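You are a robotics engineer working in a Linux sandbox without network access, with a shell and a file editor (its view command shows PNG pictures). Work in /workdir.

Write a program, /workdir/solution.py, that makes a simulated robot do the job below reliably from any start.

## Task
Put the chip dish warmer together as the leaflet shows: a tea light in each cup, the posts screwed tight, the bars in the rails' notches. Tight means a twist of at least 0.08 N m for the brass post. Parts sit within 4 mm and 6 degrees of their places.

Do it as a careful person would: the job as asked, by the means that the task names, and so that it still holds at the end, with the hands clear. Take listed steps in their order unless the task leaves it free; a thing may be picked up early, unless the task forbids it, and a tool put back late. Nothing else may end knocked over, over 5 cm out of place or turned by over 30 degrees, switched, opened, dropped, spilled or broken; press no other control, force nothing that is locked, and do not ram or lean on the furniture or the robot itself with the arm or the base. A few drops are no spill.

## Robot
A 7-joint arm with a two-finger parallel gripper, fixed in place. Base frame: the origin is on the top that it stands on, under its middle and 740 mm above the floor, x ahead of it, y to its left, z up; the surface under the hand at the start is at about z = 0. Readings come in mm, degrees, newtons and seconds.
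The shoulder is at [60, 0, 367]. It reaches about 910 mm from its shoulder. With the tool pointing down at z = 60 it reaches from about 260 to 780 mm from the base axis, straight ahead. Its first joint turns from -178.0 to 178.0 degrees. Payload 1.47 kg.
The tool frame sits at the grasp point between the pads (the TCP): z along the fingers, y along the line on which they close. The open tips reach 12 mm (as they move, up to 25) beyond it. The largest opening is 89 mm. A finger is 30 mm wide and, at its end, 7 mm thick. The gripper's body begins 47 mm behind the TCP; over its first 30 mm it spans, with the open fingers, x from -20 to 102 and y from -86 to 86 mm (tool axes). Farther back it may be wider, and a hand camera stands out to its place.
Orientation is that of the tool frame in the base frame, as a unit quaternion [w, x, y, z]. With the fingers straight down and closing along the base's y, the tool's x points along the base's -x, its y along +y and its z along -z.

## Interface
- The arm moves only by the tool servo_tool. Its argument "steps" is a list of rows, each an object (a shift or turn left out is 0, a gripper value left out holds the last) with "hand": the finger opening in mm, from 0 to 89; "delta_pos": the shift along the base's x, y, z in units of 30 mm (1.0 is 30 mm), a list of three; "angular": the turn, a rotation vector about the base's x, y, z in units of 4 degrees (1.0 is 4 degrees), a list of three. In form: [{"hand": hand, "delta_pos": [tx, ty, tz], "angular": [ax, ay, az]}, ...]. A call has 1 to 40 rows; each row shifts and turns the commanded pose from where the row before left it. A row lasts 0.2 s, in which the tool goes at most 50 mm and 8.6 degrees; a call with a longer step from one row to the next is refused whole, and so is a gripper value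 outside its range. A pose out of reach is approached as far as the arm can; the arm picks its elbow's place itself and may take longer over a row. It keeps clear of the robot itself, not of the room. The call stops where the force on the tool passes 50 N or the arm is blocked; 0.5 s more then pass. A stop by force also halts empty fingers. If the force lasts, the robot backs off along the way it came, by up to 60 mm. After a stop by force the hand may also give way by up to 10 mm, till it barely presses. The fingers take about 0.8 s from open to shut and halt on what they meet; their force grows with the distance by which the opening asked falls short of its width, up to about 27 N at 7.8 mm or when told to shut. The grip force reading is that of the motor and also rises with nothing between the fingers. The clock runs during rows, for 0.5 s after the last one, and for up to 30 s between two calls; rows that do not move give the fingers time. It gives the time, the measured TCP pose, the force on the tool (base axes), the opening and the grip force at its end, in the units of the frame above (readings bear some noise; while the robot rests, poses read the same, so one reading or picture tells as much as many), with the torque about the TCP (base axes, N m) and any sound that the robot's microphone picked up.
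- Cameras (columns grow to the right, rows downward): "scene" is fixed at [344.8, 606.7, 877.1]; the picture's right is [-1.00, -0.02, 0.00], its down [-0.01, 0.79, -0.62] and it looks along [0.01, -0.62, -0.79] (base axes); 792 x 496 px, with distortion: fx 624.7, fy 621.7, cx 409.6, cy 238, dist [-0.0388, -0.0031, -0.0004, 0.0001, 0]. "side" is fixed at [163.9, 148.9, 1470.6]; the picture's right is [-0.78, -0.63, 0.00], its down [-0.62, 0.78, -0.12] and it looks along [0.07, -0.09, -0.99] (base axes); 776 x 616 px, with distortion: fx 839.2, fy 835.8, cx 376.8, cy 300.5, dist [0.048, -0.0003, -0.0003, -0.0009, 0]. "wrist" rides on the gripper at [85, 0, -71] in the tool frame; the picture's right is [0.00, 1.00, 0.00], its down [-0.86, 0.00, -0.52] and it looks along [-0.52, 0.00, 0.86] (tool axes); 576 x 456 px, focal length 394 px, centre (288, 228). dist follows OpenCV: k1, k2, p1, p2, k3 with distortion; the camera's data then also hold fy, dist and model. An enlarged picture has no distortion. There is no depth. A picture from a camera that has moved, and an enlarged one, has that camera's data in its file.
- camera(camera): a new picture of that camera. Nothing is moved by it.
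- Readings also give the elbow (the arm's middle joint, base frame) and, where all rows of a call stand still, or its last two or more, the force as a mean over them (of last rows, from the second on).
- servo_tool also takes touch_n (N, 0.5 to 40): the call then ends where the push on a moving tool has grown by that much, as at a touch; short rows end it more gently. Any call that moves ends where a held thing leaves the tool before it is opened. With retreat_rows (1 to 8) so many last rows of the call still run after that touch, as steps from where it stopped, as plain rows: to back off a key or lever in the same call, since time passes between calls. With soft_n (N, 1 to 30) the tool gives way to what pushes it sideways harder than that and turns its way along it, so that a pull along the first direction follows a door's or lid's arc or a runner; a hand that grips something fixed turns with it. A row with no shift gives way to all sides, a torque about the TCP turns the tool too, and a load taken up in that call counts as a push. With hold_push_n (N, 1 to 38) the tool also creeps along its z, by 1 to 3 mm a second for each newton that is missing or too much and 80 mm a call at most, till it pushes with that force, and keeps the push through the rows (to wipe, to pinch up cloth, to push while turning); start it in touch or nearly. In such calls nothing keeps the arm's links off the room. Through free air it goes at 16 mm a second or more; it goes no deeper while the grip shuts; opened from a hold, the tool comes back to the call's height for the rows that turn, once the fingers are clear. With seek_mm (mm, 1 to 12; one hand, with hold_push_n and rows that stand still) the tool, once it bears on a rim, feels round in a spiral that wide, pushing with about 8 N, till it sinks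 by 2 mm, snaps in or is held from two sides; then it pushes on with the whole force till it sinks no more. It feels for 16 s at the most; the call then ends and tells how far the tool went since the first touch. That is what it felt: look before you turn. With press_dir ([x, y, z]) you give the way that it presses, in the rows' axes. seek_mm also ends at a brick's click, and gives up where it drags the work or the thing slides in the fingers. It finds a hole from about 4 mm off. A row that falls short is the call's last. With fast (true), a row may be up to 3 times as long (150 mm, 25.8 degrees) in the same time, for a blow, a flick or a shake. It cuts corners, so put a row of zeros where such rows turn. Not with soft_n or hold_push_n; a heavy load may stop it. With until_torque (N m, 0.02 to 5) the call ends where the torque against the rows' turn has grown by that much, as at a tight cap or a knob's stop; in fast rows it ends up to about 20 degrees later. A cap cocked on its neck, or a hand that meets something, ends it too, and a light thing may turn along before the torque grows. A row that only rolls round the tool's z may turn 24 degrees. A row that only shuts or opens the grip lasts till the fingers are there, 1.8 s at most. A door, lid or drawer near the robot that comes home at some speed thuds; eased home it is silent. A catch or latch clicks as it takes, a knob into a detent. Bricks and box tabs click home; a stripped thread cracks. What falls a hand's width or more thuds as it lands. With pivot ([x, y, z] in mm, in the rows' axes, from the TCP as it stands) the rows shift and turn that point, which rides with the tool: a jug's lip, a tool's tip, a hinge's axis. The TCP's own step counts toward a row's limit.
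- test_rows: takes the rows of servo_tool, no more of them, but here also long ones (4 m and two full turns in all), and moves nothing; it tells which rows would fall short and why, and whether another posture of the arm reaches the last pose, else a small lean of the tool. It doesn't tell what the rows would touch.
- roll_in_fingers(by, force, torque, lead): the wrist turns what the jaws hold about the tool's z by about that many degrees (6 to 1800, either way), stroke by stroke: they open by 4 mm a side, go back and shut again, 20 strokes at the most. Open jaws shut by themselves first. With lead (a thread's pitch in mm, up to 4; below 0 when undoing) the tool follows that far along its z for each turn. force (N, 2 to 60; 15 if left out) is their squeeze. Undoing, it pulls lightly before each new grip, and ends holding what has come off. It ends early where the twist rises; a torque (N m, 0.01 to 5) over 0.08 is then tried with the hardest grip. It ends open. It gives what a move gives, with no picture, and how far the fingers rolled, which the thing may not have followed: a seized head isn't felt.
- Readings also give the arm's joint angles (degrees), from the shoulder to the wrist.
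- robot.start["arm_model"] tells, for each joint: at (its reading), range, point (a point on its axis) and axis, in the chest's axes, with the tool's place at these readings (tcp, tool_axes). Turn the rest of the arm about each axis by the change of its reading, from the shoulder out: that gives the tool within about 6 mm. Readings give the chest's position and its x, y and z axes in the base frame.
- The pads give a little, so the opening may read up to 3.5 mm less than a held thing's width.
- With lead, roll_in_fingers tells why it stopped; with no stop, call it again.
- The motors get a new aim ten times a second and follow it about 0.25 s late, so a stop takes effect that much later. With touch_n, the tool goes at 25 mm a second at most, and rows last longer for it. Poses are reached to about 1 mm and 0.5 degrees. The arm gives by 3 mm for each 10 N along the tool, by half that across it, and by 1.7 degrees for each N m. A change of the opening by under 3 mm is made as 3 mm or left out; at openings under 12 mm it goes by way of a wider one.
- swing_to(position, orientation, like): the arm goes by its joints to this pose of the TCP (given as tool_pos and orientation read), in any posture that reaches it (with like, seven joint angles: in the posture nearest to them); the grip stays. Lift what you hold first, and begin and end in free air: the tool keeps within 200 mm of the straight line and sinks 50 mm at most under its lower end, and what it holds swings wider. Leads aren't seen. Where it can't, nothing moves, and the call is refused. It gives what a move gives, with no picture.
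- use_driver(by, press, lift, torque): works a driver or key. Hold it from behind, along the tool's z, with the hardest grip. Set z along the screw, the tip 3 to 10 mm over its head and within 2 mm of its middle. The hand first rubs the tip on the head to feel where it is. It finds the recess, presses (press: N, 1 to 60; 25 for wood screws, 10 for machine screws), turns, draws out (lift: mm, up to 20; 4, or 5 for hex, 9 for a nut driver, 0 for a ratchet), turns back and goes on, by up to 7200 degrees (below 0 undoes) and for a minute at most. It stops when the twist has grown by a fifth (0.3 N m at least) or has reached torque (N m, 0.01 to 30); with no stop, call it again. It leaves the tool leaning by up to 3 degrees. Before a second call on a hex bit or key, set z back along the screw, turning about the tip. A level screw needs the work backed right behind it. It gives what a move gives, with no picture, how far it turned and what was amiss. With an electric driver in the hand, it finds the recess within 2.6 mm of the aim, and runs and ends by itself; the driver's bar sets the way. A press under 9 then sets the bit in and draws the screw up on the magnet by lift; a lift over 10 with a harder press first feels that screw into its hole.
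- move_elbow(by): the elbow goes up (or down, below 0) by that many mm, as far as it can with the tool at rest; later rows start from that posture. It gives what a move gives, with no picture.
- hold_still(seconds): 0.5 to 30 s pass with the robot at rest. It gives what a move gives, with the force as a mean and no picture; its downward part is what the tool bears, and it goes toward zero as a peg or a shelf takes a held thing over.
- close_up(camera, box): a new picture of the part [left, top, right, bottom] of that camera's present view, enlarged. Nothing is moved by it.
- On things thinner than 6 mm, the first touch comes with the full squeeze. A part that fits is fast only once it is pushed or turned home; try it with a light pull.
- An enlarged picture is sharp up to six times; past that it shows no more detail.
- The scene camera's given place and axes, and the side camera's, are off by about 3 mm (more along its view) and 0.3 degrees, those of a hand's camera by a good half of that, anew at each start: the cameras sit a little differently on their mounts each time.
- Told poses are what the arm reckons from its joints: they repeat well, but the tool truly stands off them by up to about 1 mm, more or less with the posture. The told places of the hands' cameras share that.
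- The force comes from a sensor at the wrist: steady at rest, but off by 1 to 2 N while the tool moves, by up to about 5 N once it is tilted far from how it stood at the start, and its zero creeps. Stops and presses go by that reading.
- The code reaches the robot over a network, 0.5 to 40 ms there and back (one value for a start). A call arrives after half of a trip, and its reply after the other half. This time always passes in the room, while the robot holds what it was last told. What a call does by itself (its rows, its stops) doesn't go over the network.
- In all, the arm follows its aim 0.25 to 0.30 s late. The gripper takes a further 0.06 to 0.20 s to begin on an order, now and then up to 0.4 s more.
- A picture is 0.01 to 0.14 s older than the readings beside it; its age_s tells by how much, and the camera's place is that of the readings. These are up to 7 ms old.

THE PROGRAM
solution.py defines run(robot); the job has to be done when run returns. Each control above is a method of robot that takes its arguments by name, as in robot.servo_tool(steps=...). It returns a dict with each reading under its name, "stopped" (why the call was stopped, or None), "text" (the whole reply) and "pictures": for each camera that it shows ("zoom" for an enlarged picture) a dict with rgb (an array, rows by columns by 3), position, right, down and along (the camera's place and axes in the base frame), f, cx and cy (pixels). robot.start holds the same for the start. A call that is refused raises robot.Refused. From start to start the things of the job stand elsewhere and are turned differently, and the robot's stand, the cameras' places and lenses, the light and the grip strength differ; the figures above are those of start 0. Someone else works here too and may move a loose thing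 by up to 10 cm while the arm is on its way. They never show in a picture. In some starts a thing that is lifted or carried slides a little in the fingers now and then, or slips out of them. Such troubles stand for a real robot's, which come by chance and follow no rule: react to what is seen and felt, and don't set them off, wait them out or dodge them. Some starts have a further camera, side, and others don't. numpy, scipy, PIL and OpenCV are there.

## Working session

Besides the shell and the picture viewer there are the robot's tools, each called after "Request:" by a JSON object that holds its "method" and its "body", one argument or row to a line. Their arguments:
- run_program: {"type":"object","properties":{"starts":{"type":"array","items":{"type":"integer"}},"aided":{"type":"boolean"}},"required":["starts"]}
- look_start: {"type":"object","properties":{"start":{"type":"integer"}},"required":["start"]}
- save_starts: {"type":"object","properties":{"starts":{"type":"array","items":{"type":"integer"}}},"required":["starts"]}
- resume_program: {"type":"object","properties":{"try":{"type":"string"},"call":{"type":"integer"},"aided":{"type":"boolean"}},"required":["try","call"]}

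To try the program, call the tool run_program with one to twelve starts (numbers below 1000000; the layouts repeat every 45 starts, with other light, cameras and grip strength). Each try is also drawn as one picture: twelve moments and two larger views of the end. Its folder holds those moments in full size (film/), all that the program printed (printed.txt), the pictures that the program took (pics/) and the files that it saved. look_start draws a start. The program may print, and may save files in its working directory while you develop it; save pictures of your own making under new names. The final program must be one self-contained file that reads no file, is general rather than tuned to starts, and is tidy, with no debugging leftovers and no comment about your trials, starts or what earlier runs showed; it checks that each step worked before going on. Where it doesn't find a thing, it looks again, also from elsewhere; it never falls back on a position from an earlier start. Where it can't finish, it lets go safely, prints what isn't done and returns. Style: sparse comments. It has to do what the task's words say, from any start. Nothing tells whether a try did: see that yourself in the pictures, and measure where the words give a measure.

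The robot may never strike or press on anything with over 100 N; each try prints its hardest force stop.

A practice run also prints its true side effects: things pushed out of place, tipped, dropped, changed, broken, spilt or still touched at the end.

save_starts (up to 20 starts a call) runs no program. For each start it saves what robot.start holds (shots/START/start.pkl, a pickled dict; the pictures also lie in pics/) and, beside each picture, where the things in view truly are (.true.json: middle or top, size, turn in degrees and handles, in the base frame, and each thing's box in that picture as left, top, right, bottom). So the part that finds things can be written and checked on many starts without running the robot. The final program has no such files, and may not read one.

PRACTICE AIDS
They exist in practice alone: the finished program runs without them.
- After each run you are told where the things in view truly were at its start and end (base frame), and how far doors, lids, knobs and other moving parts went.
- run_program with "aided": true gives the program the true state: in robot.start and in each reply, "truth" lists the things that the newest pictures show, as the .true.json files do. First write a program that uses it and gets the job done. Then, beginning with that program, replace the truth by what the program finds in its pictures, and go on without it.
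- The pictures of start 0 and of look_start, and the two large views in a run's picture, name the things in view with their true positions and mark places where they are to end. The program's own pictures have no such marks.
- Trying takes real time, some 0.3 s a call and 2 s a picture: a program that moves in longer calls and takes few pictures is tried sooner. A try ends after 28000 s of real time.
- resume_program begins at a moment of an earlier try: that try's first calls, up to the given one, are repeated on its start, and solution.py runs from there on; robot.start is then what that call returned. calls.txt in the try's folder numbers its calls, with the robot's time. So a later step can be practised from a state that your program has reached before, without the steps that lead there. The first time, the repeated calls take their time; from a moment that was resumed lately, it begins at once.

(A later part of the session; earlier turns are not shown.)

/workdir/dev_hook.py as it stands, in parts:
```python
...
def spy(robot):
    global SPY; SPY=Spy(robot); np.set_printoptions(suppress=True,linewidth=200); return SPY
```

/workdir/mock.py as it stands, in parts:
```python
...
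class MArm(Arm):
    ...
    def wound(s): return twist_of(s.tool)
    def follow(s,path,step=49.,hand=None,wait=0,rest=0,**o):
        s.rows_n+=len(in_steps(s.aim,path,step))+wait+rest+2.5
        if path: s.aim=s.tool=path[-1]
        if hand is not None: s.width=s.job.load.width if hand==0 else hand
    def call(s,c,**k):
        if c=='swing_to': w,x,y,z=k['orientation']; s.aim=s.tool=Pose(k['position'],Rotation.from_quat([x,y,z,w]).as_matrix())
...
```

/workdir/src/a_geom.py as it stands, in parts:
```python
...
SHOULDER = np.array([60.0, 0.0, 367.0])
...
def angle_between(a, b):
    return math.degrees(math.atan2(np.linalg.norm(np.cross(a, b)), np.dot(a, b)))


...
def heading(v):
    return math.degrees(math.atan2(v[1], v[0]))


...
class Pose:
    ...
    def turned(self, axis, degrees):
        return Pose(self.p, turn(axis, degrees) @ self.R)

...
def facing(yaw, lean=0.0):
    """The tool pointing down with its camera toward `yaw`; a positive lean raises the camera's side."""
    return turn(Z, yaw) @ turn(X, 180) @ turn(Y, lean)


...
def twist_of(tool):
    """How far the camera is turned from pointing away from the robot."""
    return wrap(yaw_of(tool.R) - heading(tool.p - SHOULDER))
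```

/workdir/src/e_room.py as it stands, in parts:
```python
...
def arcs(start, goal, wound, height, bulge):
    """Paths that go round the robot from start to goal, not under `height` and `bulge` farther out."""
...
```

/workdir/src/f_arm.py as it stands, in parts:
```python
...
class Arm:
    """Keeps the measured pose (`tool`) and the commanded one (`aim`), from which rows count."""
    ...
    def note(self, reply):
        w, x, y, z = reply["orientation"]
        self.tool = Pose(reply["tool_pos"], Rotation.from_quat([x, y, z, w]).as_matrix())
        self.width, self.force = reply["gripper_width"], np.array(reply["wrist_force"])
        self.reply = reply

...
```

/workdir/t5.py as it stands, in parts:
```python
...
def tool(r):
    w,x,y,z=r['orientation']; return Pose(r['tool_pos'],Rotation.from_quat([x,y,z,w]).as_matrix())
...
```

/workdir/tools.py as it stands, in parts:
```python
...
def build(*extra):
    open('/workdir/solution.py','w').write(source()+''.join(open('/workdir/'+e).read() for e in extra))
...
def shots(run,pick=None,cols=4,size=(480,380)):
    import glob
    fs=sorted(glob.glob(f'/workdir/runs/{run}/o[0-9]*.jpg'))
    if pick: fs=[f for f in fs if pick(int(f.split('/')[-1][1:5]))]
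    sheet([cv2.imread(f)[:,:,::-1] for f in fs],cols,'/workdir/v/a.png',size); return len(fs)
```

```bash
cd /workdir; cat src/j_job.py dev_hook.py dev_c.py off.py mock.py
```

```text
# ---------------------------------------------------------------- the job

SEATS = ([(CUP, flat(x, 0, 7)) for x in RINGS] + [(LIGHT, flat(x, 0, 13.5)) for x in RINGS]
         + [(POST, flat(x, y, 32.5)) for x, y in STUDS] + [(RAIL, flat(0, y, 58)) for y in (-STUD_Y, STUD_Y)]
         + [(BAR, flat(x, 0, 65.7, 90)) for x in sorted(NOTCHES, key=abs)])
# How far over its seat each part is let go or begins to thread, and how far it is lowered into it before that.
SHORT = {CUP: 0.0, LIGHT: 2.5, POST: 3.8, RAIL: 0.0, BAR: 0.0}
ENTRY = {CUP: 3.0, LIGHT: 7.5, POST: 8.2, RAIL: 15.0, BAR: 8.0}
PITCH, TIGHT = 1.25, 0.16
TOO_HARD = 22


class Job(Handler):
    def assemble(self):
        self.persist(self.survey)
        self.persist(self.slide_plate)
        for _ in range(3):
            for shape, seat in self.open_seats():
                self.persist(self.install, shape, seat)
            self.persist(self.inspect)
            if not self.open_seats():
                return

    def open_seats(self):
        things = self.room.things if self.room else []
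        return [(shape, seat) for shape, seat in SEATS if not any(t.seat is seat for t in things)]

    def persist(self, step, *arguments):
        for _ in range(7):
            try:
                return step(*arguments)
            except Setback as setback:
                print(f"Trying again: {setback}.")
                with contextlib.suppress(Setback):
                    self.recover()
        raise Setback("too many setbacks")

    def free_hand(self):
        """Sets down what the hand holds and draws it back."""
        arm, room = self.arm, self.room
        if self.load and self.holding():
            thing = self.load.thing
            with contextlib.suppress(Setback):
                arm.move([arm.aim.shifted(20 * Z)], step=10)
                thing.pose = arm.tool * self.load.held
                self.set_down(resting_places(room, thing))
        if self.load and self.holding():
            arm.follow([arm.aim.at_height(TABLE_TOP)], step=4, touch_n=5)
        if self.load:
            room.things.remove(self.load.thing)
            opening, self.load = max(self.load.width, arm.width) + 9, None
            arm.follow([], hand=min(opening, 89))
        if arm.tool.p[2] < 130:
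            arm.move([backed(arm.aim, 30)], step=15)

    def recover(self):
        """Frees the hand and looks anew at everything near it."""
        if self.room is None:
            return
        room, spot = self.room, self.arm.tool.p * [1, 1, 0] + BOARD_TOP * Z
        self.free_hand()
        view = self.arm.view(*self.picture_of(spot, 300))
        if view.sees(room.plate.pose(PLATE.skin)).mean() > 0.3:
            self.measure_plate()
        room.things = [t for t in room.things if t.seat or not view.sees(t.pose(t.shape.skin)).all()]
        self.take_stock([view])

    def survey(self):
        """Finds the plate, roughly with the scene camera, and then everything with the wrist camera."""
        arm, self.room = self.arm, None
        picture = self.robot.camera(camera="scene")["pictures"]["scene"]
        plates = find_plate(View(picture, camera_of(picture)))
        try:
            if not plates:
                raise Setback("the plate doesn't show")
            self.room = Room(plates[0])
            pictures = [self.picture_of(self.room.board((u, v, 0))) for u, v in SURVEY]
            arm.calibrate(pictures)
            views = [arm.view(*picture) for picture in pictures]
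            self.room = Room(self.fit_plate(views[SURVEY.index((0, -10))], afresh=True))
        except Setback:
            self.room = None
            aside = Pose(R=turn(Z, -35 if arm.aim.p[1] > 0 else 35)) * arm.aim
            arm.move([arm.aim.at_height(350), aside.at_height(350)])
            raise
        self.take_stock(views)
        self.search(self.room.board((*OUTSKIRTS[0], 0)))

    def measure_plate(self):
        view = self.arm.view(*self.picture_of(self.room.plate.pose.p, 280))
        self.room.move_plate(self.fit_plate(view, afresh=True))
        return view

    def slide_plate(self):
        """Slides the plate clear of the robot's stand, gripping it from inside its outer rings."""
        arm, room = self.arm, self.room
        goal, blocking = plate_shift(room)
        if goal is None:
            return
        for thing in blocking:
            if not self.relocate(thing, resting_places(room, thing, away_from=goal)):
                raise Setback(f"the {thing.shape.name} is in the plate's way")
        hold = min((Pose(tip_depth(89) * Z, facing(yaw)) for yaw in (90, -90)), key=lambda h: abs(twist_of(goal * h)))
        self.travel(backed(room.plate.pose * hold, 110), hand=89)
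        room.move_plate(self.fit_plate(self.look(), afresh=True))
        tool = room.plate.pose * hold
        self.travel(backed(tool, 8))
        arm.align(tool)
        if not arm.follow([arm.aim.shifted(-12 * Z)], step=1.5, touch_n=3) or arm.tool.p[2] > tool.p[2] + 2:
            raise Setback("the fingers missed the rings")
        arm.move([arm.aim.at_height(arm.tool.p[2] + tip_depth(82) - tip_depth(89) + 0.3)])
        arm.move([], hand=74)
        gripped = arm.width > 79
        if gripped:
            arm.follow([goal * room.plate.pose.inv() * arm.aim], step=4, rest=2)
            room.move_plate(arm.tool * hold.inv() * flat(0, 0, tool.p[2] - arm.tool.p[2]))
        arm.move([backed(arm.aim)], step=15, hand=89, wait=2)
        self.measure_plate()
        if not gripped or not room.plate.pose.near(goal, 10, 5):
            raise Setback("the plate didn't follow")

    def install(self, shape, seat):
        """Fetches the handiest part of this shape, standing it up or moving it into the open first if need be."""
        room = self.room
        self.search(room.plate.pose.p, shape)
        if not room.loose(shape):
            raise Setback(f"no {shape.name} is to be seen")
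        self.tighten_posts_on_studs()
        if (shape, seat) not in self.open_seats():
            return
        strays = [t for t in room.things if not t.seat and room.support(t.pose.p) > BOARD_TOP + 5]
        for thing in strays:
            if thing.shape is not shape:
                self.relocate(thing, resting_places(room, thing))

        def next_step(thing):
            if upright(thing.pose) or shape is BAR:
                places = seat_places(thing, room.plate.pose * seat.shifted(SHORT[shape] * Z))
            else:
                places = free_places(room, thing)
            return best_grasp(room, thing, places)[0], thing, places

        things = [t for t in strays if t.shape is shape] or room.loose(shape)
        for _ in range(7):
            for group in ([t for t in things if upright(t.pose)], things):
                cost, thing, places = min(map(next_step, group), key=first, default=NOTHING)
                if cost <= TOO_HARD:
                    break
            if cost > TOO_HARD:
                _, thing, places = min(((best_grasp(room, t, places)[0], t, places) for t in things
                                        for places in [resting_places(room, t)]), key=first)
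                self.relocate(thing, places)
            elif upright(thing.pose) or shape is BAR:
                if self.pick(thing, places):
                    return self.insert(seat, places)
            elif self.relocate(thing, places):
                thing.pose = flat(*thing.pose.p[:2], BOARD_TOP - shape.bounds.low[2], heading(thing.pose.R[:, 0]))
            things = [thing]
        raise Setback(f"the {shape.name} can't be brought to its place")

    def tighten_posts_on_studs(self):
        """A post that already stands on a stud may be fast to it, so it isn't lifted."""
        for thing, (shape, seat) in itertools.product(self.room.loose(POST), self.open_seats()):
            home = self.room.plate.pose * seat
            if shape is POST and upright(thing.pose) and across(thing.pose.p - home.p) < 12:
                thing.pose = home
                if not self.straddle(thing, turned_places(POST, home)):
                    raise Setback("no way to take the post on its stud")
                self.finish(seat, self.load.width + 15)

    def aim_at(self, shape, place):
        """Measures the load and what it goes onto; returns the corrected place."""
        room, view = self.room, self.look()
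        seat = room.plate.pose.inv() * place
        self.refit_load(view)
        room.move_plate(self.fit_plate(view))
        place = room.plate.pose * seat
        if shape is POST:
            guides = [(STUD, room.plate.pose * flat(*seat.p[:2], 0))]
        else:
            under = {LIGHT: CUP, BAR: RAIL}.get(shape)
            guides = [(under, t.pose) for t in room.things
                      if t.shape is under and t.seat and across(t.pose.p - place.p) < under.radius]
        view, shifts = view.without([(shape, self.load.thing.pose)]), []
        for guide, expected in guides:
            score, pose = fit(guide, expected, [view], (1.5, 1.5, 0.2, 0.05, 0.05, 0.2), reach=1.6)
            shifts += [pose.p - expected.p] * (score > 0.25)
        return place.shifted(np.mean(shifts or [0 * Z], axis=0) * [1, 1, 0])

    def insert(self, seat, places):
        thing, arm, room = self.load.thing, self.arm, self.room
        shape = thing.shape
        for _ in range(3):
            place, opening = self.carry(places, ENTRY[shape] + 27)
            place = self.aim_at(shape, place)
            places, home = [(0, place)], (place * self.load.held.inv()).p[2] + max(ENTRY[shape] / 2, 1.8)
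            self.lower(place, ENTRY[shape])
            if arm.tool.p[2] > home:
                arm.call("servo_tool", steps=[{}] * 3, hold_push_n=6, seek_mm=3, press_dir=[0, 0, -1])
            if arm.tool.p[2] < home:
                break
            arm.move([arm.aim.shifted(15 * Z)], step=10)
        else:
            raise Setback(f"the {shape.name} won't go in")
        self.finish(seat, opening)

    def finish(self, seat, opening):
        """Leaves the load at its seat, screwed tight if it is a post."""
        thing = self.load.thing
        if thing.shape is POST:
            self.screw()
        self.let_go(opening)
        thing.seat, thing.pose = seat, self.room.plate.pose * seat
        if not self.seated(thing, self.look()):
            raise Setback(f"the {thing.shape.name} doesn't sit right")

    def screw(self):
        for _ in range(3):
            stopped = self.arm.call("roll_in_fingers", by=1800, force=15, torque=TIGHT, lead=PITCH) or ""
            if "torque asked for" in stopped:
                return
            if "nothing" in stopped:
                break
        raise Setback("the post won't tighten")

    def seated(self, thing, view):
        """Whether an installed part shows at its seat; if not, it counts as loose again."""
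        room, shape = self.room, thing.shape
        view = view.without([(t.shape, t.pose) for t in room.things if t.pose.p[2] > thing.pose.p[2] + 3])
        tight = fit(shape, thing.pose, [view], (1.5, 1.5, 0.7, 0.5, 0.5, 0.5), reach=2)
        loose = fit(shape, thing.pose, [view], (6, 6, 6, 8, 8, 8), reach=6)
        score, pose = loose if 0.85 * loose[0] > tight[0] else tight
        there = score > 0.18 and coloured(shape, filled(shape, pose, [view])[0])
        if there and pose.near(thing.pose, 3.5, 5):
            return True
        thing.seat, thing.pose = None, pose
        if not there:
            room.things.remove(thing)
        return False

    def inspect(self):
        view = self.measure_plate()
        for thing in [t for t in self.room.things if t.seat and t.shape in (RAIL, BAR)]:
            self.seated(thing, view)

    def withdraw(self):
        arm = self.arm
        with contextlib.suppress(Setback, self.robot.Refused):
            if self.room:
                self.free_hand()
            arm.move([arm.aim.at_height(max(arm.aim.p[2], 220))])


def run(robot):
    job = Job(robot)
    try:
        job.assemble()
    except (Setback, robot.Refused) as trouble:
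        print(f"Stopping: {trouble}.")
    job.withdraw()
    missing = collections.Counter(shape.name for shape, _ in job.open_seats())
    print("Not installed: " + ", ".join(f"{n} x {name}" for name, n in missing.items()) if missing else "All assembled.")

# ---- development hooks
import pickle, time as _time, traceback
NAME={'candle cup':CUP,'tea light':LIGHT,'brass post':POST,'notched rail':RAIL,'grid bar':BAR}
BYNAME={s.name:s for s in COUNTS}
class Spy:
    def __init__(s,r): s.r=r; s.start=r.start; s.Refused=r.Refused; s.n=globals().get('CALL0',0); s.truth=r.start.get('truth'); s.t=r.start.get('time',0)
    def __getattr__(s,k):
        f=getattr(s.r,k)
        def g(**kw):
            w0=_time.time(); t0=s.t; r=f(**kw); s.n+=1; s.t=r.get('time',s.t); c=COST.setdefault(k,[0,0,0]); c[0]+=1; c[1]+=s.t-t0; c[2]+=_time.time()-w0
            if k=='roll_in_fingers': print(f'  #{s.n} roll',r.get('fingers rolled'),r.get('strokes'),r['tool_pos'],r['wrist_torque'])
            if r.get('truth'): s.truth=r['truth']
            if r.get('stopped') and "row's line" not in r['stopped']: print(f'  #{s.n} {k} stopped:',r['stopped'][:110],r.get('wrist_force'))
            return r
        return g
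COST={}; SPY=None; SHOTS=[]
def err(shape,pose):
    T=[t for t in (SPY.truth or []) if NAME.get(t['name']) is shape]
    if not T: return ''
    t=min(T,key=lambda t:np.linalg.norm(t['centre']-pose.p))
    return f"e{(pose.p-t['centre']).round(1)} tilt {angle_between(pose.R[:,2],Z):.0f}/{t['tilt']}"
def overlay(view,items,label):
    im=np.ascontiguousarray((255*(view.rgb/255.)**.7).astype(np.uint8))
    for sh,pose in items:
        for u,v in view.project(outline(sh,pose,view)[0]): cv2.circle(im,(int(u+.5),int(v+.5)),0,(0,255,255),-1)
    cv2.putText(im,f'{SPY.n} {label}',(4,16),0,.55,(255,0,255),2)
    cv2.imwrite(f'o{SPY.n:04d}_{len(SHOTS)}.jpg',im[:,:,::-1],[1,93]); SHOTS.append(1)
def snapshot(job,label):
    r=job.room; P=lambda p: None if p is None else (p.p.tolist(),p.R.tolist())
    st=dict(call=SPY.n,plate=P(r.plate.pose),board=P(r.board),mount=P(job.arm.mount),aim=P(job.arm.aim),
        things=[(t.shape.name,P(t.pose),P(t.seat)) for t in r.things],load=job.load and (r.things.index(job.load[0]),P(job.load[1]),job.load[2]))
    pickle.dump(st,open(f'state{SPY.n}.pkl','wb')); print(f'-- #{SPY.n} t={SPY.t:.0f} {label}')
def restore(robot,st):
    P=lambda p: None if p is None else Pose(*p)
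    if 'wrist' not in (robot.start.get('pictures') or {}):
        robot.start=dict(robot.start); robot.start['pictures']={'wrist':dict(position=[0,0,0],right=X,down=Y,along=Z)}
    job=Job(robot); job.room=r=Room(P(st['plate'])); r.board=P(st['board']); job.arm.mount=P(st['mount']); job.arm.aim=P(st['aim'])
    for n,p,s in st['things']:
        t=Thing(BYNAME[n],P(p)); t.seat=s and min((q for sh,q in SEATS if sh is t.shape),key=lambda q:np.linalg.norm(q.p-s[0])); r.things.append(t)
    if st['load']: job.load=Load(r.things[st['load'][0]],P(st['load'][1]),(*st['load'],22)[2])
    return job
def after(cls,name,post):
    f=getattr(cls,name)
    def g(self,*a,**k):
        r=f(self,*a,**k); post(self,r,*a); return r
    setattr(cls,name,g)
LAST={}; INDEX=[]
def _index(s,r):
    INDEX.append(dict(call=SPY.n,tool=(r[1].p,r[1].R),width=r[2],mount=(s.mount.p,s.mount.R),truth=SPY.truth,pic={k:(cv2.imencode('.png',v)[1] if k=='rgb' else v) for k,v in r[0].items()}))
    pickle.dump(INDEX[-1],open(f'view{SPY.n:04d}.pkl','wb'))
after(Arm,'picture',_index)
after(Handler,'look',lambda s,r: LAST.update(view=r))
def sf(sh,p,v): return f's{fit(sh,p,[v],(.05,)*6,reach=.6)[0]:.2f} f{filled(sh,p,[v])[0]:.2f}'
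def _refit(s,r,t): print(f'  #{SPY.n} refit',t.shape.name,err(t.shape,t.pose),sf(t.shape,t.pose,LAST['view'])); overlay(LAST['view'],[(t.shape,t.pose)],'refit')
after(Handler,'refit',_refit)
_rl=Handler.refit_load
def _refit_load(s,view):
    h0=s.load[1]; _rl(s,view); t,h,_=s.load
    print(f'  #{SPY.n} load',t.shape.name,'shift',(h.p-h0.p).round(1),turn_vector(h.R@h0.R.T).round(1),err(t.shape,s.arm.tool*h),'w',s.arm.width,sf(t.shape,s.arm.tool*h,view))
    overlay(view,[(t.shape,s.arm.tool*h),(PLATE_FACE,s.room.plate.pose)],'load')
Handler.refit_load=_refit_load
def _fp(s,r,view,*a):
    print(f'  #{SPY.n} plate',s.room.plate.pose.local(r.p).round(1),round(heading(r.R[:,0])-heading(s.room.plate.pose.R[:,0]),2),sf(PLATE_FACE,r,view.without(s.room.placed([s.room.plate]))))
    if not s.load: overlay(view,[(PLATE_FACE,r)],'plate')
after(Handler,'fit_plate',_fp)
after(Handler,'lower',lambda s,r,*a: print(f'  #{SPY.n} above {r:.1f} F',s.arm.force,'J',np.round(s.arm.reply['joint angles'])))
after(Handler,'unwind',lambda s,r,*a: print(f'  #{SPY.n} UNWIND',np.round(s.arm.reply['joint angles'])))
after(Handler,'pick',lambda s,r,t,*a: print(f'  #{SPY.n} {"picked" if r else "NO WAY"} {t.shape.name} at {t.pose.p.round()} lean {math.degrees(math.asin(s.arm.tool.R[2,0])):.0f} twist {twist_of(s.arm.tool):.0f} w {s.arm.width} Fz {s.arm.force[2]}'))
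after(Handler,'set_down',lambda s,r,*a: snapshot(s,'set down'))
for _n in ('survey','slide_plate','insert','recover'): after(Job,_n,lambda s,r,*a,_n=_n: s.room and snapshot(s,_n))
after(Handler,'take_stock',lambda s,r,vs: (print('  stock',[(t.shape.name[:3],*t.pose.p.round().astype(int).tolist()) for t in s.room.things if not t.seat] if len(vs)==1 else len(s.room.things)),[overlay(v,s.room.placed(),'stock') for v in vs]))
after(Job,'screw',lambda s,r: print(f"  #{SPY.n} screwed {(s.arm.tool*s.load.held).p[2]-56.5:.1f}",s.arm.reply['text'][-200:].replace('\n',' ') if 0 else ''))
_sd=Job.seated
def _seated(s,t,v):
    p=t.pose; r=_sd(s,t,v); sc,q=fit(t.shape,p,[v],(3,3,3,4,4,4),reach=3)
    print(f'  #{SPY.n} seated',t.shape.name,r,f'{sc:.2f}',p.local(q.p).round(1),turn_vector(p.R.T@q.R).round(1),err(t.shape,p)); overlay(v,[(t.shape,t.pose)],'seated'); return r
Job.seated=_seated
_run=run
def report(): print({k:np.round(v).tolist() for k,v in COST.items()},'cpu',round(_time.process_time()))
def run(robot): _run(spy(robot)); report()
def spy(robot):
    global SPY; SPY=Spy(robot); np.set_printoptions(suppress=True,linewidth=200); return SPY
def run(robot):
    if robot.start["time"]<1: return _run(spy(robot)),report()
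    job=restore(spy(robot),STATE)
    job.survey=job.slide_plate=lambda: None
    if 'SETUP' in globals(): SETUP(job)
    try: job.assemble()
    except Setback as e: print('STOP',e)
    job.withdraw(); print([s.name for s,_ in job.open_seats()]); report()
from tools import *
G={}; exec(source()+open('dev_hook.py').read(),G); globals().update(G)
import time,glob
np.set_printoptions(suppress=True,linewidth=200)
def job_at(run,call):
    st=pickle.load(open(f'runs/{run}/state{call}.pkl','rb'))
    class R: start=load(0)
    return restore(R,st)
def view_at(run,call,mount=None):
    d=pickle.load(open(f'runs/{run}/view{call:04d}.pkl','rb')); p=dict(d['pic']); p['rgb']=cv2.imdecode(p['rgb'],1); tool=Pose(*d['tool'])
    return View(p,tool*(mount or Pose(*d['mount']))).without([(fingers(round(d['width'])),tool),(STAND,Pose())]),tool,d
import sys,time
from tools import *
G={}; exec(source(),G); globals().update(G)
import t11
np.set_printoptions(suppress=True,linewidth=200)
LOG=[]
class MArm(Arm):
    def __init__(s):
        Arm.__init__(s,type('R',(),dict(start=load(0),Refused=KeyError))); s.rows_n=0
    def wound(s): return twist_of(s.tool)
    def follow(s,path,step=49.,hand=None,wait=0,rest=0,**o):
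        s.rows_n+=len(in_steps(s.aim,path,step))+wait+rest+2.5
        if path: s.aim=s.tool=path[-1]
        if hand is not None: s.width=s.job.load.width if hand==0 else hand
    def call(s,c,**k):
        if c=='swing_to': w,x,y,z=k['orientation']; s.aim=s.tool=Pose(k['position'],Rotation.from_quat([x,y,z,w]).as_matrix())
    def picture(s): return None
class MJob(Job):
    def __init__(s,room): s.arm=MArm(); s.arm.job=s; s.room=room; s.load=None; s.robot=s.arm.robot
    def survey(s): s.picture_of(s.room.board((-280,90,0)))
    def look(s): pass
    def refit(s,t): pass
    def refit_load(s,v): s.load.thing.pose=s.arm.tool*s.load.held
    def aim_at(s,sh,p): return p
    def seated(s,t,v): return True
    def screw(s): pass
    def inspect(s): s.picture_of(s.room.plate.pose.p,280)
    def unwind(s,g): LOG.append('UNWIND'); Job.unwind(s,g)
    def recover(s): raise KeyError('recover')
    def lower(s,place,h,tolerance=0): s.arm.aim=s.arm.tool=place*s.load.held.inv(); return 0
    def let_go(s,o): LOG.append(f'>l{math.degrees(math.asin(s.arm.tool.R[2,0])):.0f},t{twist_of(s.arm.tool):.0f},o{o-s.load.width}'); Job.let_go(s,o)
    def pick(s,t,*a):
        r=Job.pick(s,t,*a); LOG.append(f' {t.shape.name[:3]}'+(f'(l{math.degrees(math.asin(s.arm.tool.R[2,0])):.0f},t{twist_of(s.arm.tool):.0f})' if r else 'NOWAY')); return r
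    def slide_plate(s):
        room=s.room; goal,bl=plate_shift(room)
        if goal is None: return
        for t in bl: assert s.relocate(t,resting_places(room,t,away_from=goal))
        hold = min((Pose(tip_depth(89) * Z, facing(yaw)) for yaw in (90, -90)), key=lambda h: abs(twist_of(goal * h)))
        s.travel(backed(room.plate.pose * hold, 110), hand=89); s.travel(backed(room.plate.pose * hold, 8))
        room.move_plate(goal); s.arm.aim=s.arm.tool=backed(goal*hold); LOG.append(' SLIDE')
def room_of(s):
    room=Room(t11.plate_of(s)); room.plate.pose=Pose(room.plate.pose.p,room.plate.pose.R); room.board=Pose(room.board.p,room.board.R)
    for t in t11.room_of(s).things: room.things.append(Thing({x.name:x for x in COUNTS}[t.shape.name],Pose(t.pose.p,t.pose.R)))
    p=load(s)['pictures']['scene']; v=View(p,camera_of(p))
    for t in room.loose(POST):
        if upright(t.pose): continue
        def sc(q):
            a=fit(POST,q,[v],(1.5,1.5,.5,.5,.5,1),reach=2); return a[0]*filled(POST,a[1],[v])[0]
        t.pose=max((t.pose,t.pose.turned(Z,180)),key=sc)
    return room
if __name__=='__main__':
  for s in map(int,sys.argv[1:]):
    LOG.clear(); t=time.time(); job=MJob(room_of(s)); job.search=lambda *a: None
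    try: job.assemble(); res='ok'
    except (KeyError,Setback) as e: res='FAIL '+str(e)
    print(s,res,len(job.room.things),f'{time.time()-t:.0f}s rows {job.arm.rows_n*.2:.0f}s picks {sum(x[0]==" " for x in LOG)} unwinds {LOG.count("UNWIND")}',''.join(LOG) if len(sys.argv)<6 or res!='ok' else '',flush=True)
```

```bash
cd /workdir; ls runs/025_start5 | head -30; tail -90 runs/025_start5/printed.txt | cut -c1-260; sed -n 185,215p runs/025_start5/calls.txt | cut -c1-300
```

```text
calls.txt
film
film.png
o0011_0.jpg
o0011_1.jpg
o0011_2.jpg
o0011_3.jpg
o0011_4.jpg
o0011_5.jpg
o0013_6.jpg
o0021_7.jpg
o0023_8.jpg
o0027_9.jpg
o0032_10.jpg
o0034_11.jpg
o0038_12.jpg
o0045_13.jpg
o0047_14.jpg
o0051_15.jpg
o0057_16.jpg
o0059_17.jpg
o0063_18.jpg
o0068_19.jpg
o0070_20.jpg
o0074_21.jpg
o0081_22.jpg
o0083_23.jpg
o0088_24.jpg
o0095_25.jpg
o0097_26.jpg
  #104 plate [-0.2  0.9 -0. ] 0.38 s0.30 f0.99
  #109 above 0.1 F [ 0.6 -0.9 -3.2] J [ 57.  24. -54. 152.  54.  24. -40.]
  #110 roll 1061.0 9 [390.4, -38.2, 75.0] [0.07, -0.04, 0.02]
  #110 roll_in_fingers stopped: the twist at the wrist rose to the torque asked for [-0.2, -0.4, 0.2]
  #110 screwed 0.9 
  #112 seated post True 0.51 [ 1.8 -1.1  0.9] [-0.5  0.  -0.1] e[-1.3 -1.2 -1.4] tilt 0/0
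-- #112 t=253 insert
  #114 refit post e[ 0.8 -0.2 -0.2] tilt 90/90 s0.53 f0.95
  #116 picked post at [458. 173.  21.] lean 55 twist 58 w 21.1 Fz 0.7
  #117 servo_tool stopped: stopped in row 1: the held thing left the tool; the commanded pose is now the measured one [-0.4, -0.5, -0.2]
Trying again: stopped in row 1: the held thing left the tool; the commanded pose is now the measured one.
  stock [('rai', 137, -399, 18), ('rai', 122, -334, 18), ('bar', 60, -230, 18), ('bar', -66, -363, 9), ('bar', 20, -269, 18), ('bar', 99, -190, 18), ('pos', 458, 176, 21), ('pos', 334, 180, 19), ('pos', 287, 158, 11)]
-- #121 t=271 recover
  #123 refit post e[ 0.3 -0.4 -0.3] tilt 90/90 s0.55 f0.96
  #125 picked post at [459. 176.  21.] lean 55 twist 59 w 21.1 Fz -1.0
  #127 load post shift [0.1 0.  0.1] [ 0. -0. -0.] e[ 0.3 -0.3  0.4] tilt 0/0 w 21.1 s0.70 f0.69
  #129 above 0.3 F [-1.1 -0.1  2.2] J [  46.   92.  -55.   45. -136.  -93.  146.]
Trying again: out of reach, approached as far as the arm can.
  #133 refit post e[ 0.  -0.2 -0.5] tilt 0/0 s0.53 f0.95
  #138 picked post at [423. 170.  43.] lean -0 twist 5 w 22.1 Fz -1.3
  #140 load post shift [ 0.6 -0.1 -0. ] [ 0.   0.1 -0. ] e[ 0.2 -0.2  0.6] tilt 0/0 w 22.1 s0.49 f0.90
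  #140 plate [ 2.3 -0.7  0. ] -0.14 s0.49 f0.99
  #143 above -0.5 F [ 0.4  1.1 -3.3] J [  30.   19.  -39.  151. -139.  -19.  133.]
  #144 roll 1091.0 9 [289.3, 10.7, 74.5] [0.04, -0.03, 0.01]
  #144 roll_in_fingers stopped: the twist at the wrist rose to the torque asked for [-0.2, -0.3, 0.0]
  #144 screwed 0.7 
  #146 seated post True 0.51 [-0.5  0.3  0.4] [-0.6  0.  -0.1] e[ 0.8  0.2 -0.5] tilt 0/0
-- #146 t=392 insert
  #148 refit post e[-0.5  0.2 -0.7] tilt 76/75 s0.46 f0.92
  #150 picked post at [333. 181.  17.] lean -21 twist -61 w 21.8 Fz -1.4
  #152 load post shift [-0.1 -0.  -0.1] [-0. -0. -0.] e[ 0.6 -0.4 -1.6] tilt 0/0 w 21.8 s0.43 f0.96
  #154 above -1.2 F [-0.5 -0.5 -0.1] J [135.  92. -61. 154. -38. -29. 151.]
-- #155 t=409 set down
  #157 refit post e[ 0.2 -0.  -0.5] tilt 0/0 s0.51 f0.94
  #162 picked post at [405. 188.  42.] lean -0 twist 1 w 22.1 Fz -1.9
  #164 load post shift [ 0.4  0.  -0.1] [ 0.   0.1 -0. ] e[-0.7 -0.  -0.1] tilt 0/0 w 22.1 s0.52 f0.90
  #164 plate [-0.2  0.1 -0. ] -0.19 s0.36 f0.99
  #169 above 0.4 F [ 0.  -0.8 -4.2] J [-10.  14. -28. 155.  28.  14. -24.]
  #170 roll 1110.0 7 [294.1, -232.2, 73.8] [0.02, 0.01, 0.02]
  #171 roll 134.0 3 [293.6, -232.4, 72.8] [0.02, -0.05, 0.02]
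  #171 roll_in_fingers stopped: the twist at the wrist rose to the torque asked for [-0.3, -0.1, 0.1]
  #171 screwed -0.5 
  #173 seated post True 0.49 [-0.5  0.5  1.2] [-0.6 -0.1  0. ] e[ 0.5 -0.2 -1.4] tilt 0/0
-- #173 t=516 insert
  #175 refit post e[ 0.3 -0.3 -0.3] tilt 90/90 s0.45 f0.87
  #177 picked post at [287. 159.  11.] lean -35 twist 49 w 22.1 Fz -1.8
  #179 load post shift [0.  0.1 0.1] [-0.   0.2 -0. ] e[-0.  -0.1  0.4] tilt 1/1 w 22.1 s0.45 f0.95
  #181 above 0.1 F [-0.2 -0.4 -0.1] J [ 101.  -84. -137.  143.  -91.    4.  -38.]
-- #182 t=540 set down
  #184 refit post e[-0.4 -0.5 -0.5] tilt 0/0 s0.50 f0.94
  #188 picked post at [407. 187.  43.] lean 0 twist 2 w 21.1 Fz -1.5
  #190 load post shift [-0.4 -0.1  0.1] [ 0.  -0.2 -0. ] e[-0.4  0.9 -0.2] tilt 0/1 w 21.1 s0.48 f0.93
  #190 plate [-1.   0.1  0. ] -0.07 s0.48 f0.98
  #193 above -0.6 F [ 0.4 -1.1 -4.7] J [  25.  -28. -102.  168.  -79.   28.   56.]
  #194 roll 340.0 5 [202.2, -182.0, 71.8] [0.03, -0.03, 0.01]
  #194 roll_in_fingers stopped: the grip shut on nothing [1.0, -1.1, 0.1]
Trying again: the post won't tighten.
  #200 plate [ 9.4  9.5 -0.1] -4.98 s0.31 f0.89
  stock [('rai', 137, -399, 18), ('rai', 122, -334, 18), ('bar', 60, -230, 18), ('bar', -66, -363, 9), ('bar', 20, -269, 18), ('bar', 99, -190, 18), ('pos', 181, -158, 53)]
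-- #200 t=620 recover
  #202 refit post e[-1.5  2.6 -2.9] tilt 0/0 s0.42 f0.91
  #207 roll 432.0 10 [179.4, -153.7, 71.4] [0.03, -0.01, 0.03]
  #207 roll_in_fingers stopped: the arm has no room for the strokes [0.0, -0.2, 0.3]
  #208 roll 0.0 0 [179.4, -153.7, 71.4] [0.02, -0.06, 0.03]
  #208 roll_in_fingers stopped: the wrist has no room to roll [-0.1, -0.3, 0.1]
  #209 roll 0.0 0 [179.4, -153.7, 71.4] [-0.01, -0.06, 0.03]
  #209 roll_in_fingers stopped: the wrist has no room to roll [-0.1, 0.1, -0.2]
Trying again: the post won't tighten.
  #215 UNWIND [-60.  -2.  19. 181.  27.   1. 119.]
  stock [('rai', 137, -399, 18), ('rai', 122, -334, 18), ('bar', 60, -230, 18), ('bar', -66, -363, 9), ('bar', 20, -269, 18), ('bar', 99, -190, 18), ('pos', 175, -154, 53)]
  #220 refit post e[-0.1 -1.1  1.4] tilt 1/0 s0.43 f0.88
  #225 roll 198.0 8 [180.5, -154.6, 74.6] [0.06, -0.06, 0.0]
  #225 roll_in_fingers stopped: the arm has no room for the strokes [1.1, -0.9, -6.7]
  #226 roll 22.0 4 [178.5, -151.8, 71.3] [0.08, 0.02, 0.04]
  #226 roll_in_fingers stopped: the arm has no room for the strokes [1.4, 2.7, 0.6]
  #227 roll 131.0 6 [177.8, -149.6, 68.7] [0.03, -0.07, 0.01]
  #227 roll_in_fingers stopped: the arm has no room for the strokes [0.3, -0.5, -0.1]
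Trying again: the post won't tighten.
  #230 load post shift [ 0.1 -0.  -0.8] [-0.7  2.9  0. ] e[-1.1  0.5  0.1] tilt 3/3 w 21.1 s0.51 f0.93
  stock [('rai', 137, -399, 18), ('rai', 122, -334, 18), ('bar', 60, -230, 18), ('bar', -66, -363, 9), ('bar', 20, -269, 18), ('bar', 99, -190, 18), ('pos', 435, -105, 43)]
Trying again: the post is not where it was.
  stock [('rai', 137, -399, 18), ('rai', 122, -334, 18), ('bar', 60, -230, 18), ('bar', -66, -363, 9), ('bar', 20, -269, 18), ('bar', 99, -190, 18), ('pos', 318, 91, 43)]
Trying again: the post is not where it was.
  stock [('rai', 137, -399, 18), ('rai', 122, -334, 18), ('bar', 60, -230, 18), ('bar', -66, -363, 9), ('bar', 20, -269, 18), ('bar', 99, -190, 18), ('pos', 317, 91, 43)]
Trying again: the post is not where it was.
  stock [('rai', 137, -399, 18), ('rai', 122, -334, 18), ('bar', 60, -230, 18), ('bar', -66, -363, 9), ('bar', 20, -269, 18), ('bar', 99, -190, 18), ('pos', 318, 91, 43)]
Trying again: the post is not where it was.
Stopping: too many setbacks.
Not installed: 1 x post, 2 x rail, 4 x bar
{'camera': [69.0, 0.0, 80.0], 'servo_tool': [195.0, 416.0, 599.0], 'roll_in_fingers': [11.0, 453.0, 918.0]} cpu 50
185 546.4 s servo_tool
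186 547.1 s servo_tool
187 547.8 s servo_tool
188 549.5 s servo_tool
189 554.3 s servo_tool
190 554.3 s camera
191 555.9 s servo_tool
192 556.6 s servo_tool
193 558.8 s servo_tool
194 610.7 s roll_in_fingers
195 611.8 s servo_tool
196 612.7 s servo_tool
197 618.6 s servo_tool
198 618.6 s camera
199 620.4 s servo_tool
200 620.4 s camera
201 624.5 s servo_tool
202 624.5 s camera
203 627.7 s servo_tool
204 628.5 s servo_tool
205 629.2 s servo_tool
206 629.9 s servo_tool
207 687.5 s roll_in_fingers
208 688.3 s roll_in_fingers
209 689.2 s roll_in_fingers
210 689.9 s servo_tool
211 690.8 s servo_tool
212 691.7 s servo_tool
213 692.4 s servo_tool
214 693.8 s servo_tool
215 694.5 s servo_tool
```

```bash
cd /workdir; ls runs/025_start5/pics | tail -30 | tr '\n' ' '; python3 -c "
from tools import *
print(shots('025_start5',lambda n:184<=n<=222,cols=3,size=(576,456)))"
```

```text
278_wrist.json 278_wrist.png 281_wrist.json 281_wrist.png 283_wrist.json 283_wrist.png 285_wrist.json 285_wrist.png 287_wrist.json 287_wrist.png 290_wrist.json 290_wrist.png 292_wrist.json 292_wrist.png 294_wrist.json 294_wrist.png 297_wrist.json 297_wrist.png 300_wrist.json 300_wrist.png 302_wrist.json 302_wrist.png 304_wrist.json 304_wrist.png 306_wrist.json 306_wrist.png 309_wrist.json 309_wrist.png 311_wrist.json 311_wrist.png 7
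```

View /workdir/v/a.png

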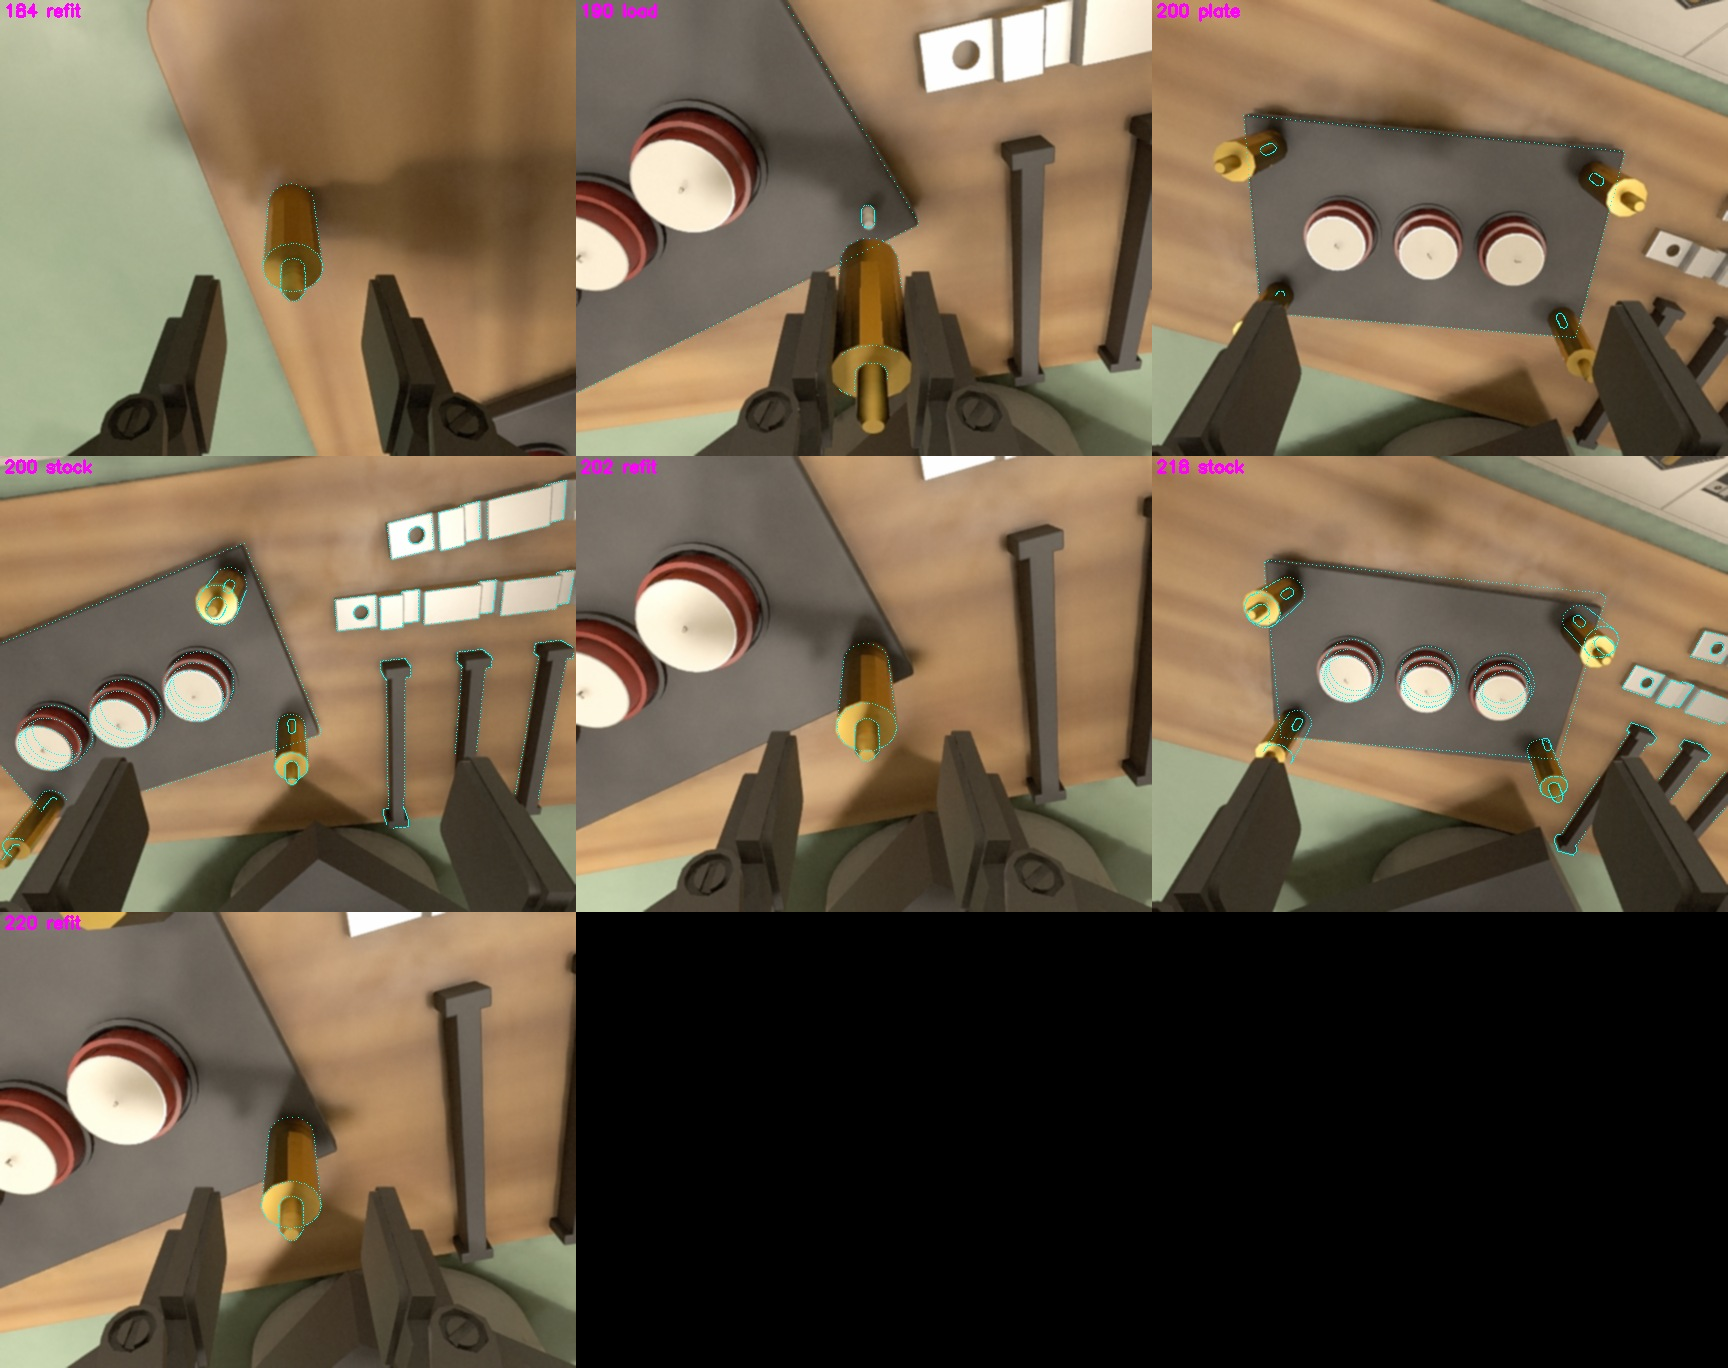

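View /workdir/runs/025_start5/film.png

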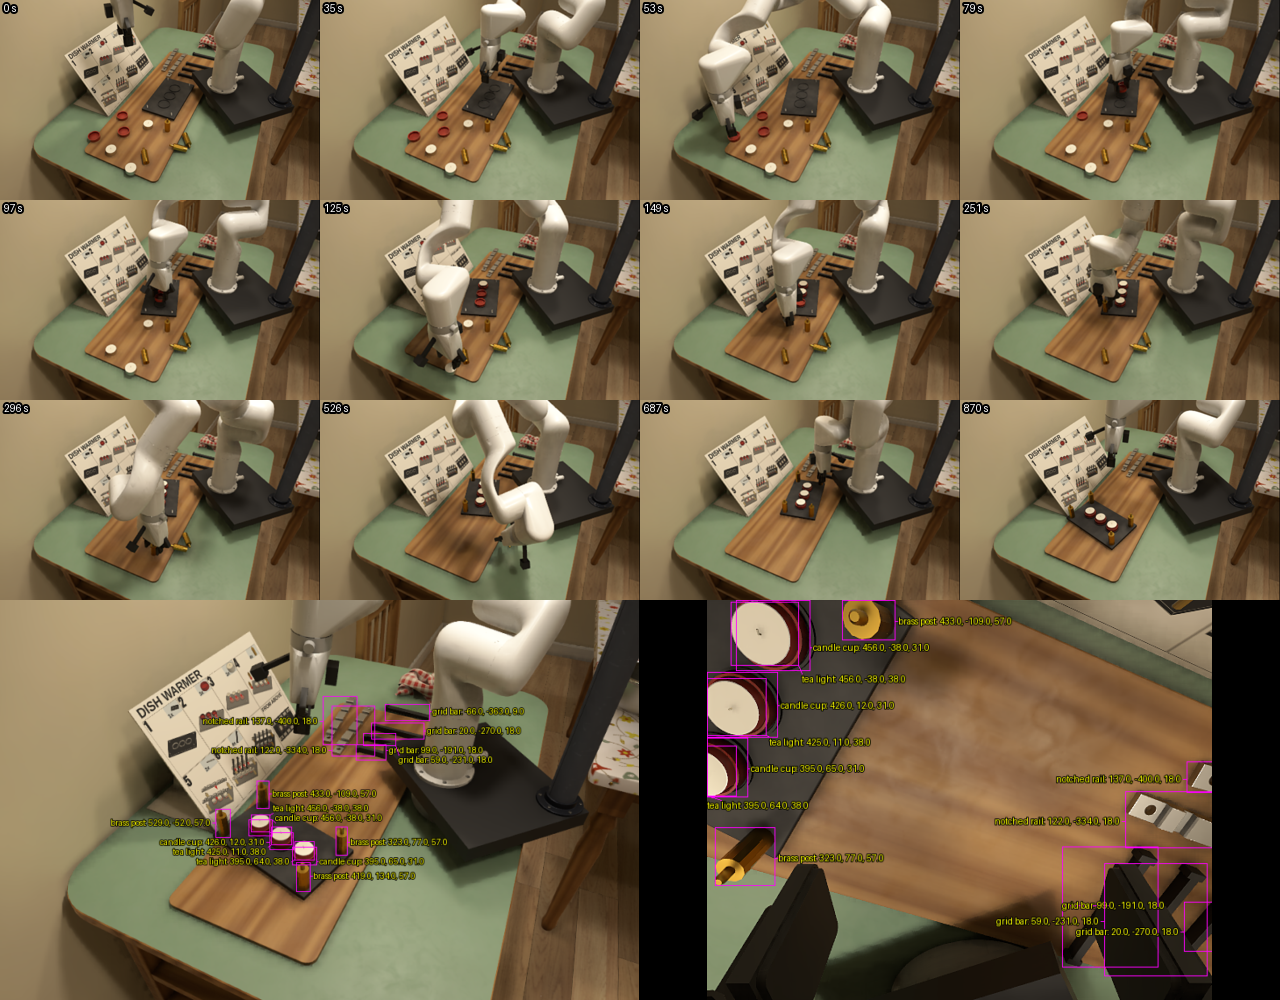

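```bash
cd /workdir; grep -h -A1 "above.*J" runs/02[012]_*/printed.txt | grep -B1 roll | cut -c1-150; cat > dev_f.py <<'E'
def run(robot):
    robot=spy(robot); arm=Arm(robot)
    def show(l,ref=None):
        print(f"{l:14s} t={arm.reply['time']:.1f}",arm.tool.p.round(1),'tw %.0f tilt %.1f'%(twist_of(arm.tool),angle_between(arm.tool.R[:,2],-Z)),np.round(arm.reply['joint angles']).astype(int),np.round(arm.reply['elbow']).astype(int),(arm.reply['stopped'] or '')[:70])
    def roll(by,per=24):
        n=int(round(abs(by)/per)); ax=arm.aim.R[:,2]*np.sign(by)*per
        try: arm.note(robot.servo_tool(steps=[{'angular':list(ax/4)}]*n))
        except robot.Refused as e: print('refused',e); return
        arm.aim=arm.tool if arm.reply['stopped'] else arm.aim.turned(ax,n); show(f'roll {by}')
    def goto(p,tw):
        g=Pose(p,facing(heading(np.array(p)-SHOULDER)+tw))
        arm.follow(arcs(arm.aim,g,arm.wound(),130,0)[0],hand=30,rest=2); show('goto')
    goto((400,150,130),0); goto((198,-180,74),0)
    for by in (-48,-48,48,48,48,48,-192,192,-96): roll(by)
    for e in (60,-60,-60):
        arm.call('move_elbow',by=e); show(f'elbow {e}')
        for by in (-96,192,-96): roll(by)
    goto((390,-38,74),0)
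    for by in (-96,192,-96): roll(by)
    arm.call('move_elbow',by=200); show('elbow')
    goto((215,-195,74),0)
    for by in (-96,192,-96): roll(by)
    goto((198,-180,74),0)
    for by in (-96,192,-96): roll(by)
    print(arm.reply['text']); print(robot.start['arm_model'])
E
python3 -c "
from tools import *; build('dev_hook.py','dev_f.py')"
```

```text
  #264 above -0.1 F [ 0.5  0.4 -3.6] J [  16.  -64. -100.  169.  -95.   63.   59.]
  #266 roll_in_fingers stopped: the twist at the wrist rose to the torque asked for [0.1, 0.5, -0.2]
--
  #265 above -0.3 F [ 0.   0.  -3.5] J [  16.  -62. -100.  168.  -94.   61.   58.]
  #266 roll 1000.0 7 [196.0, -179.9, 72.7] [-0.11, -0.03, 0.02]
```

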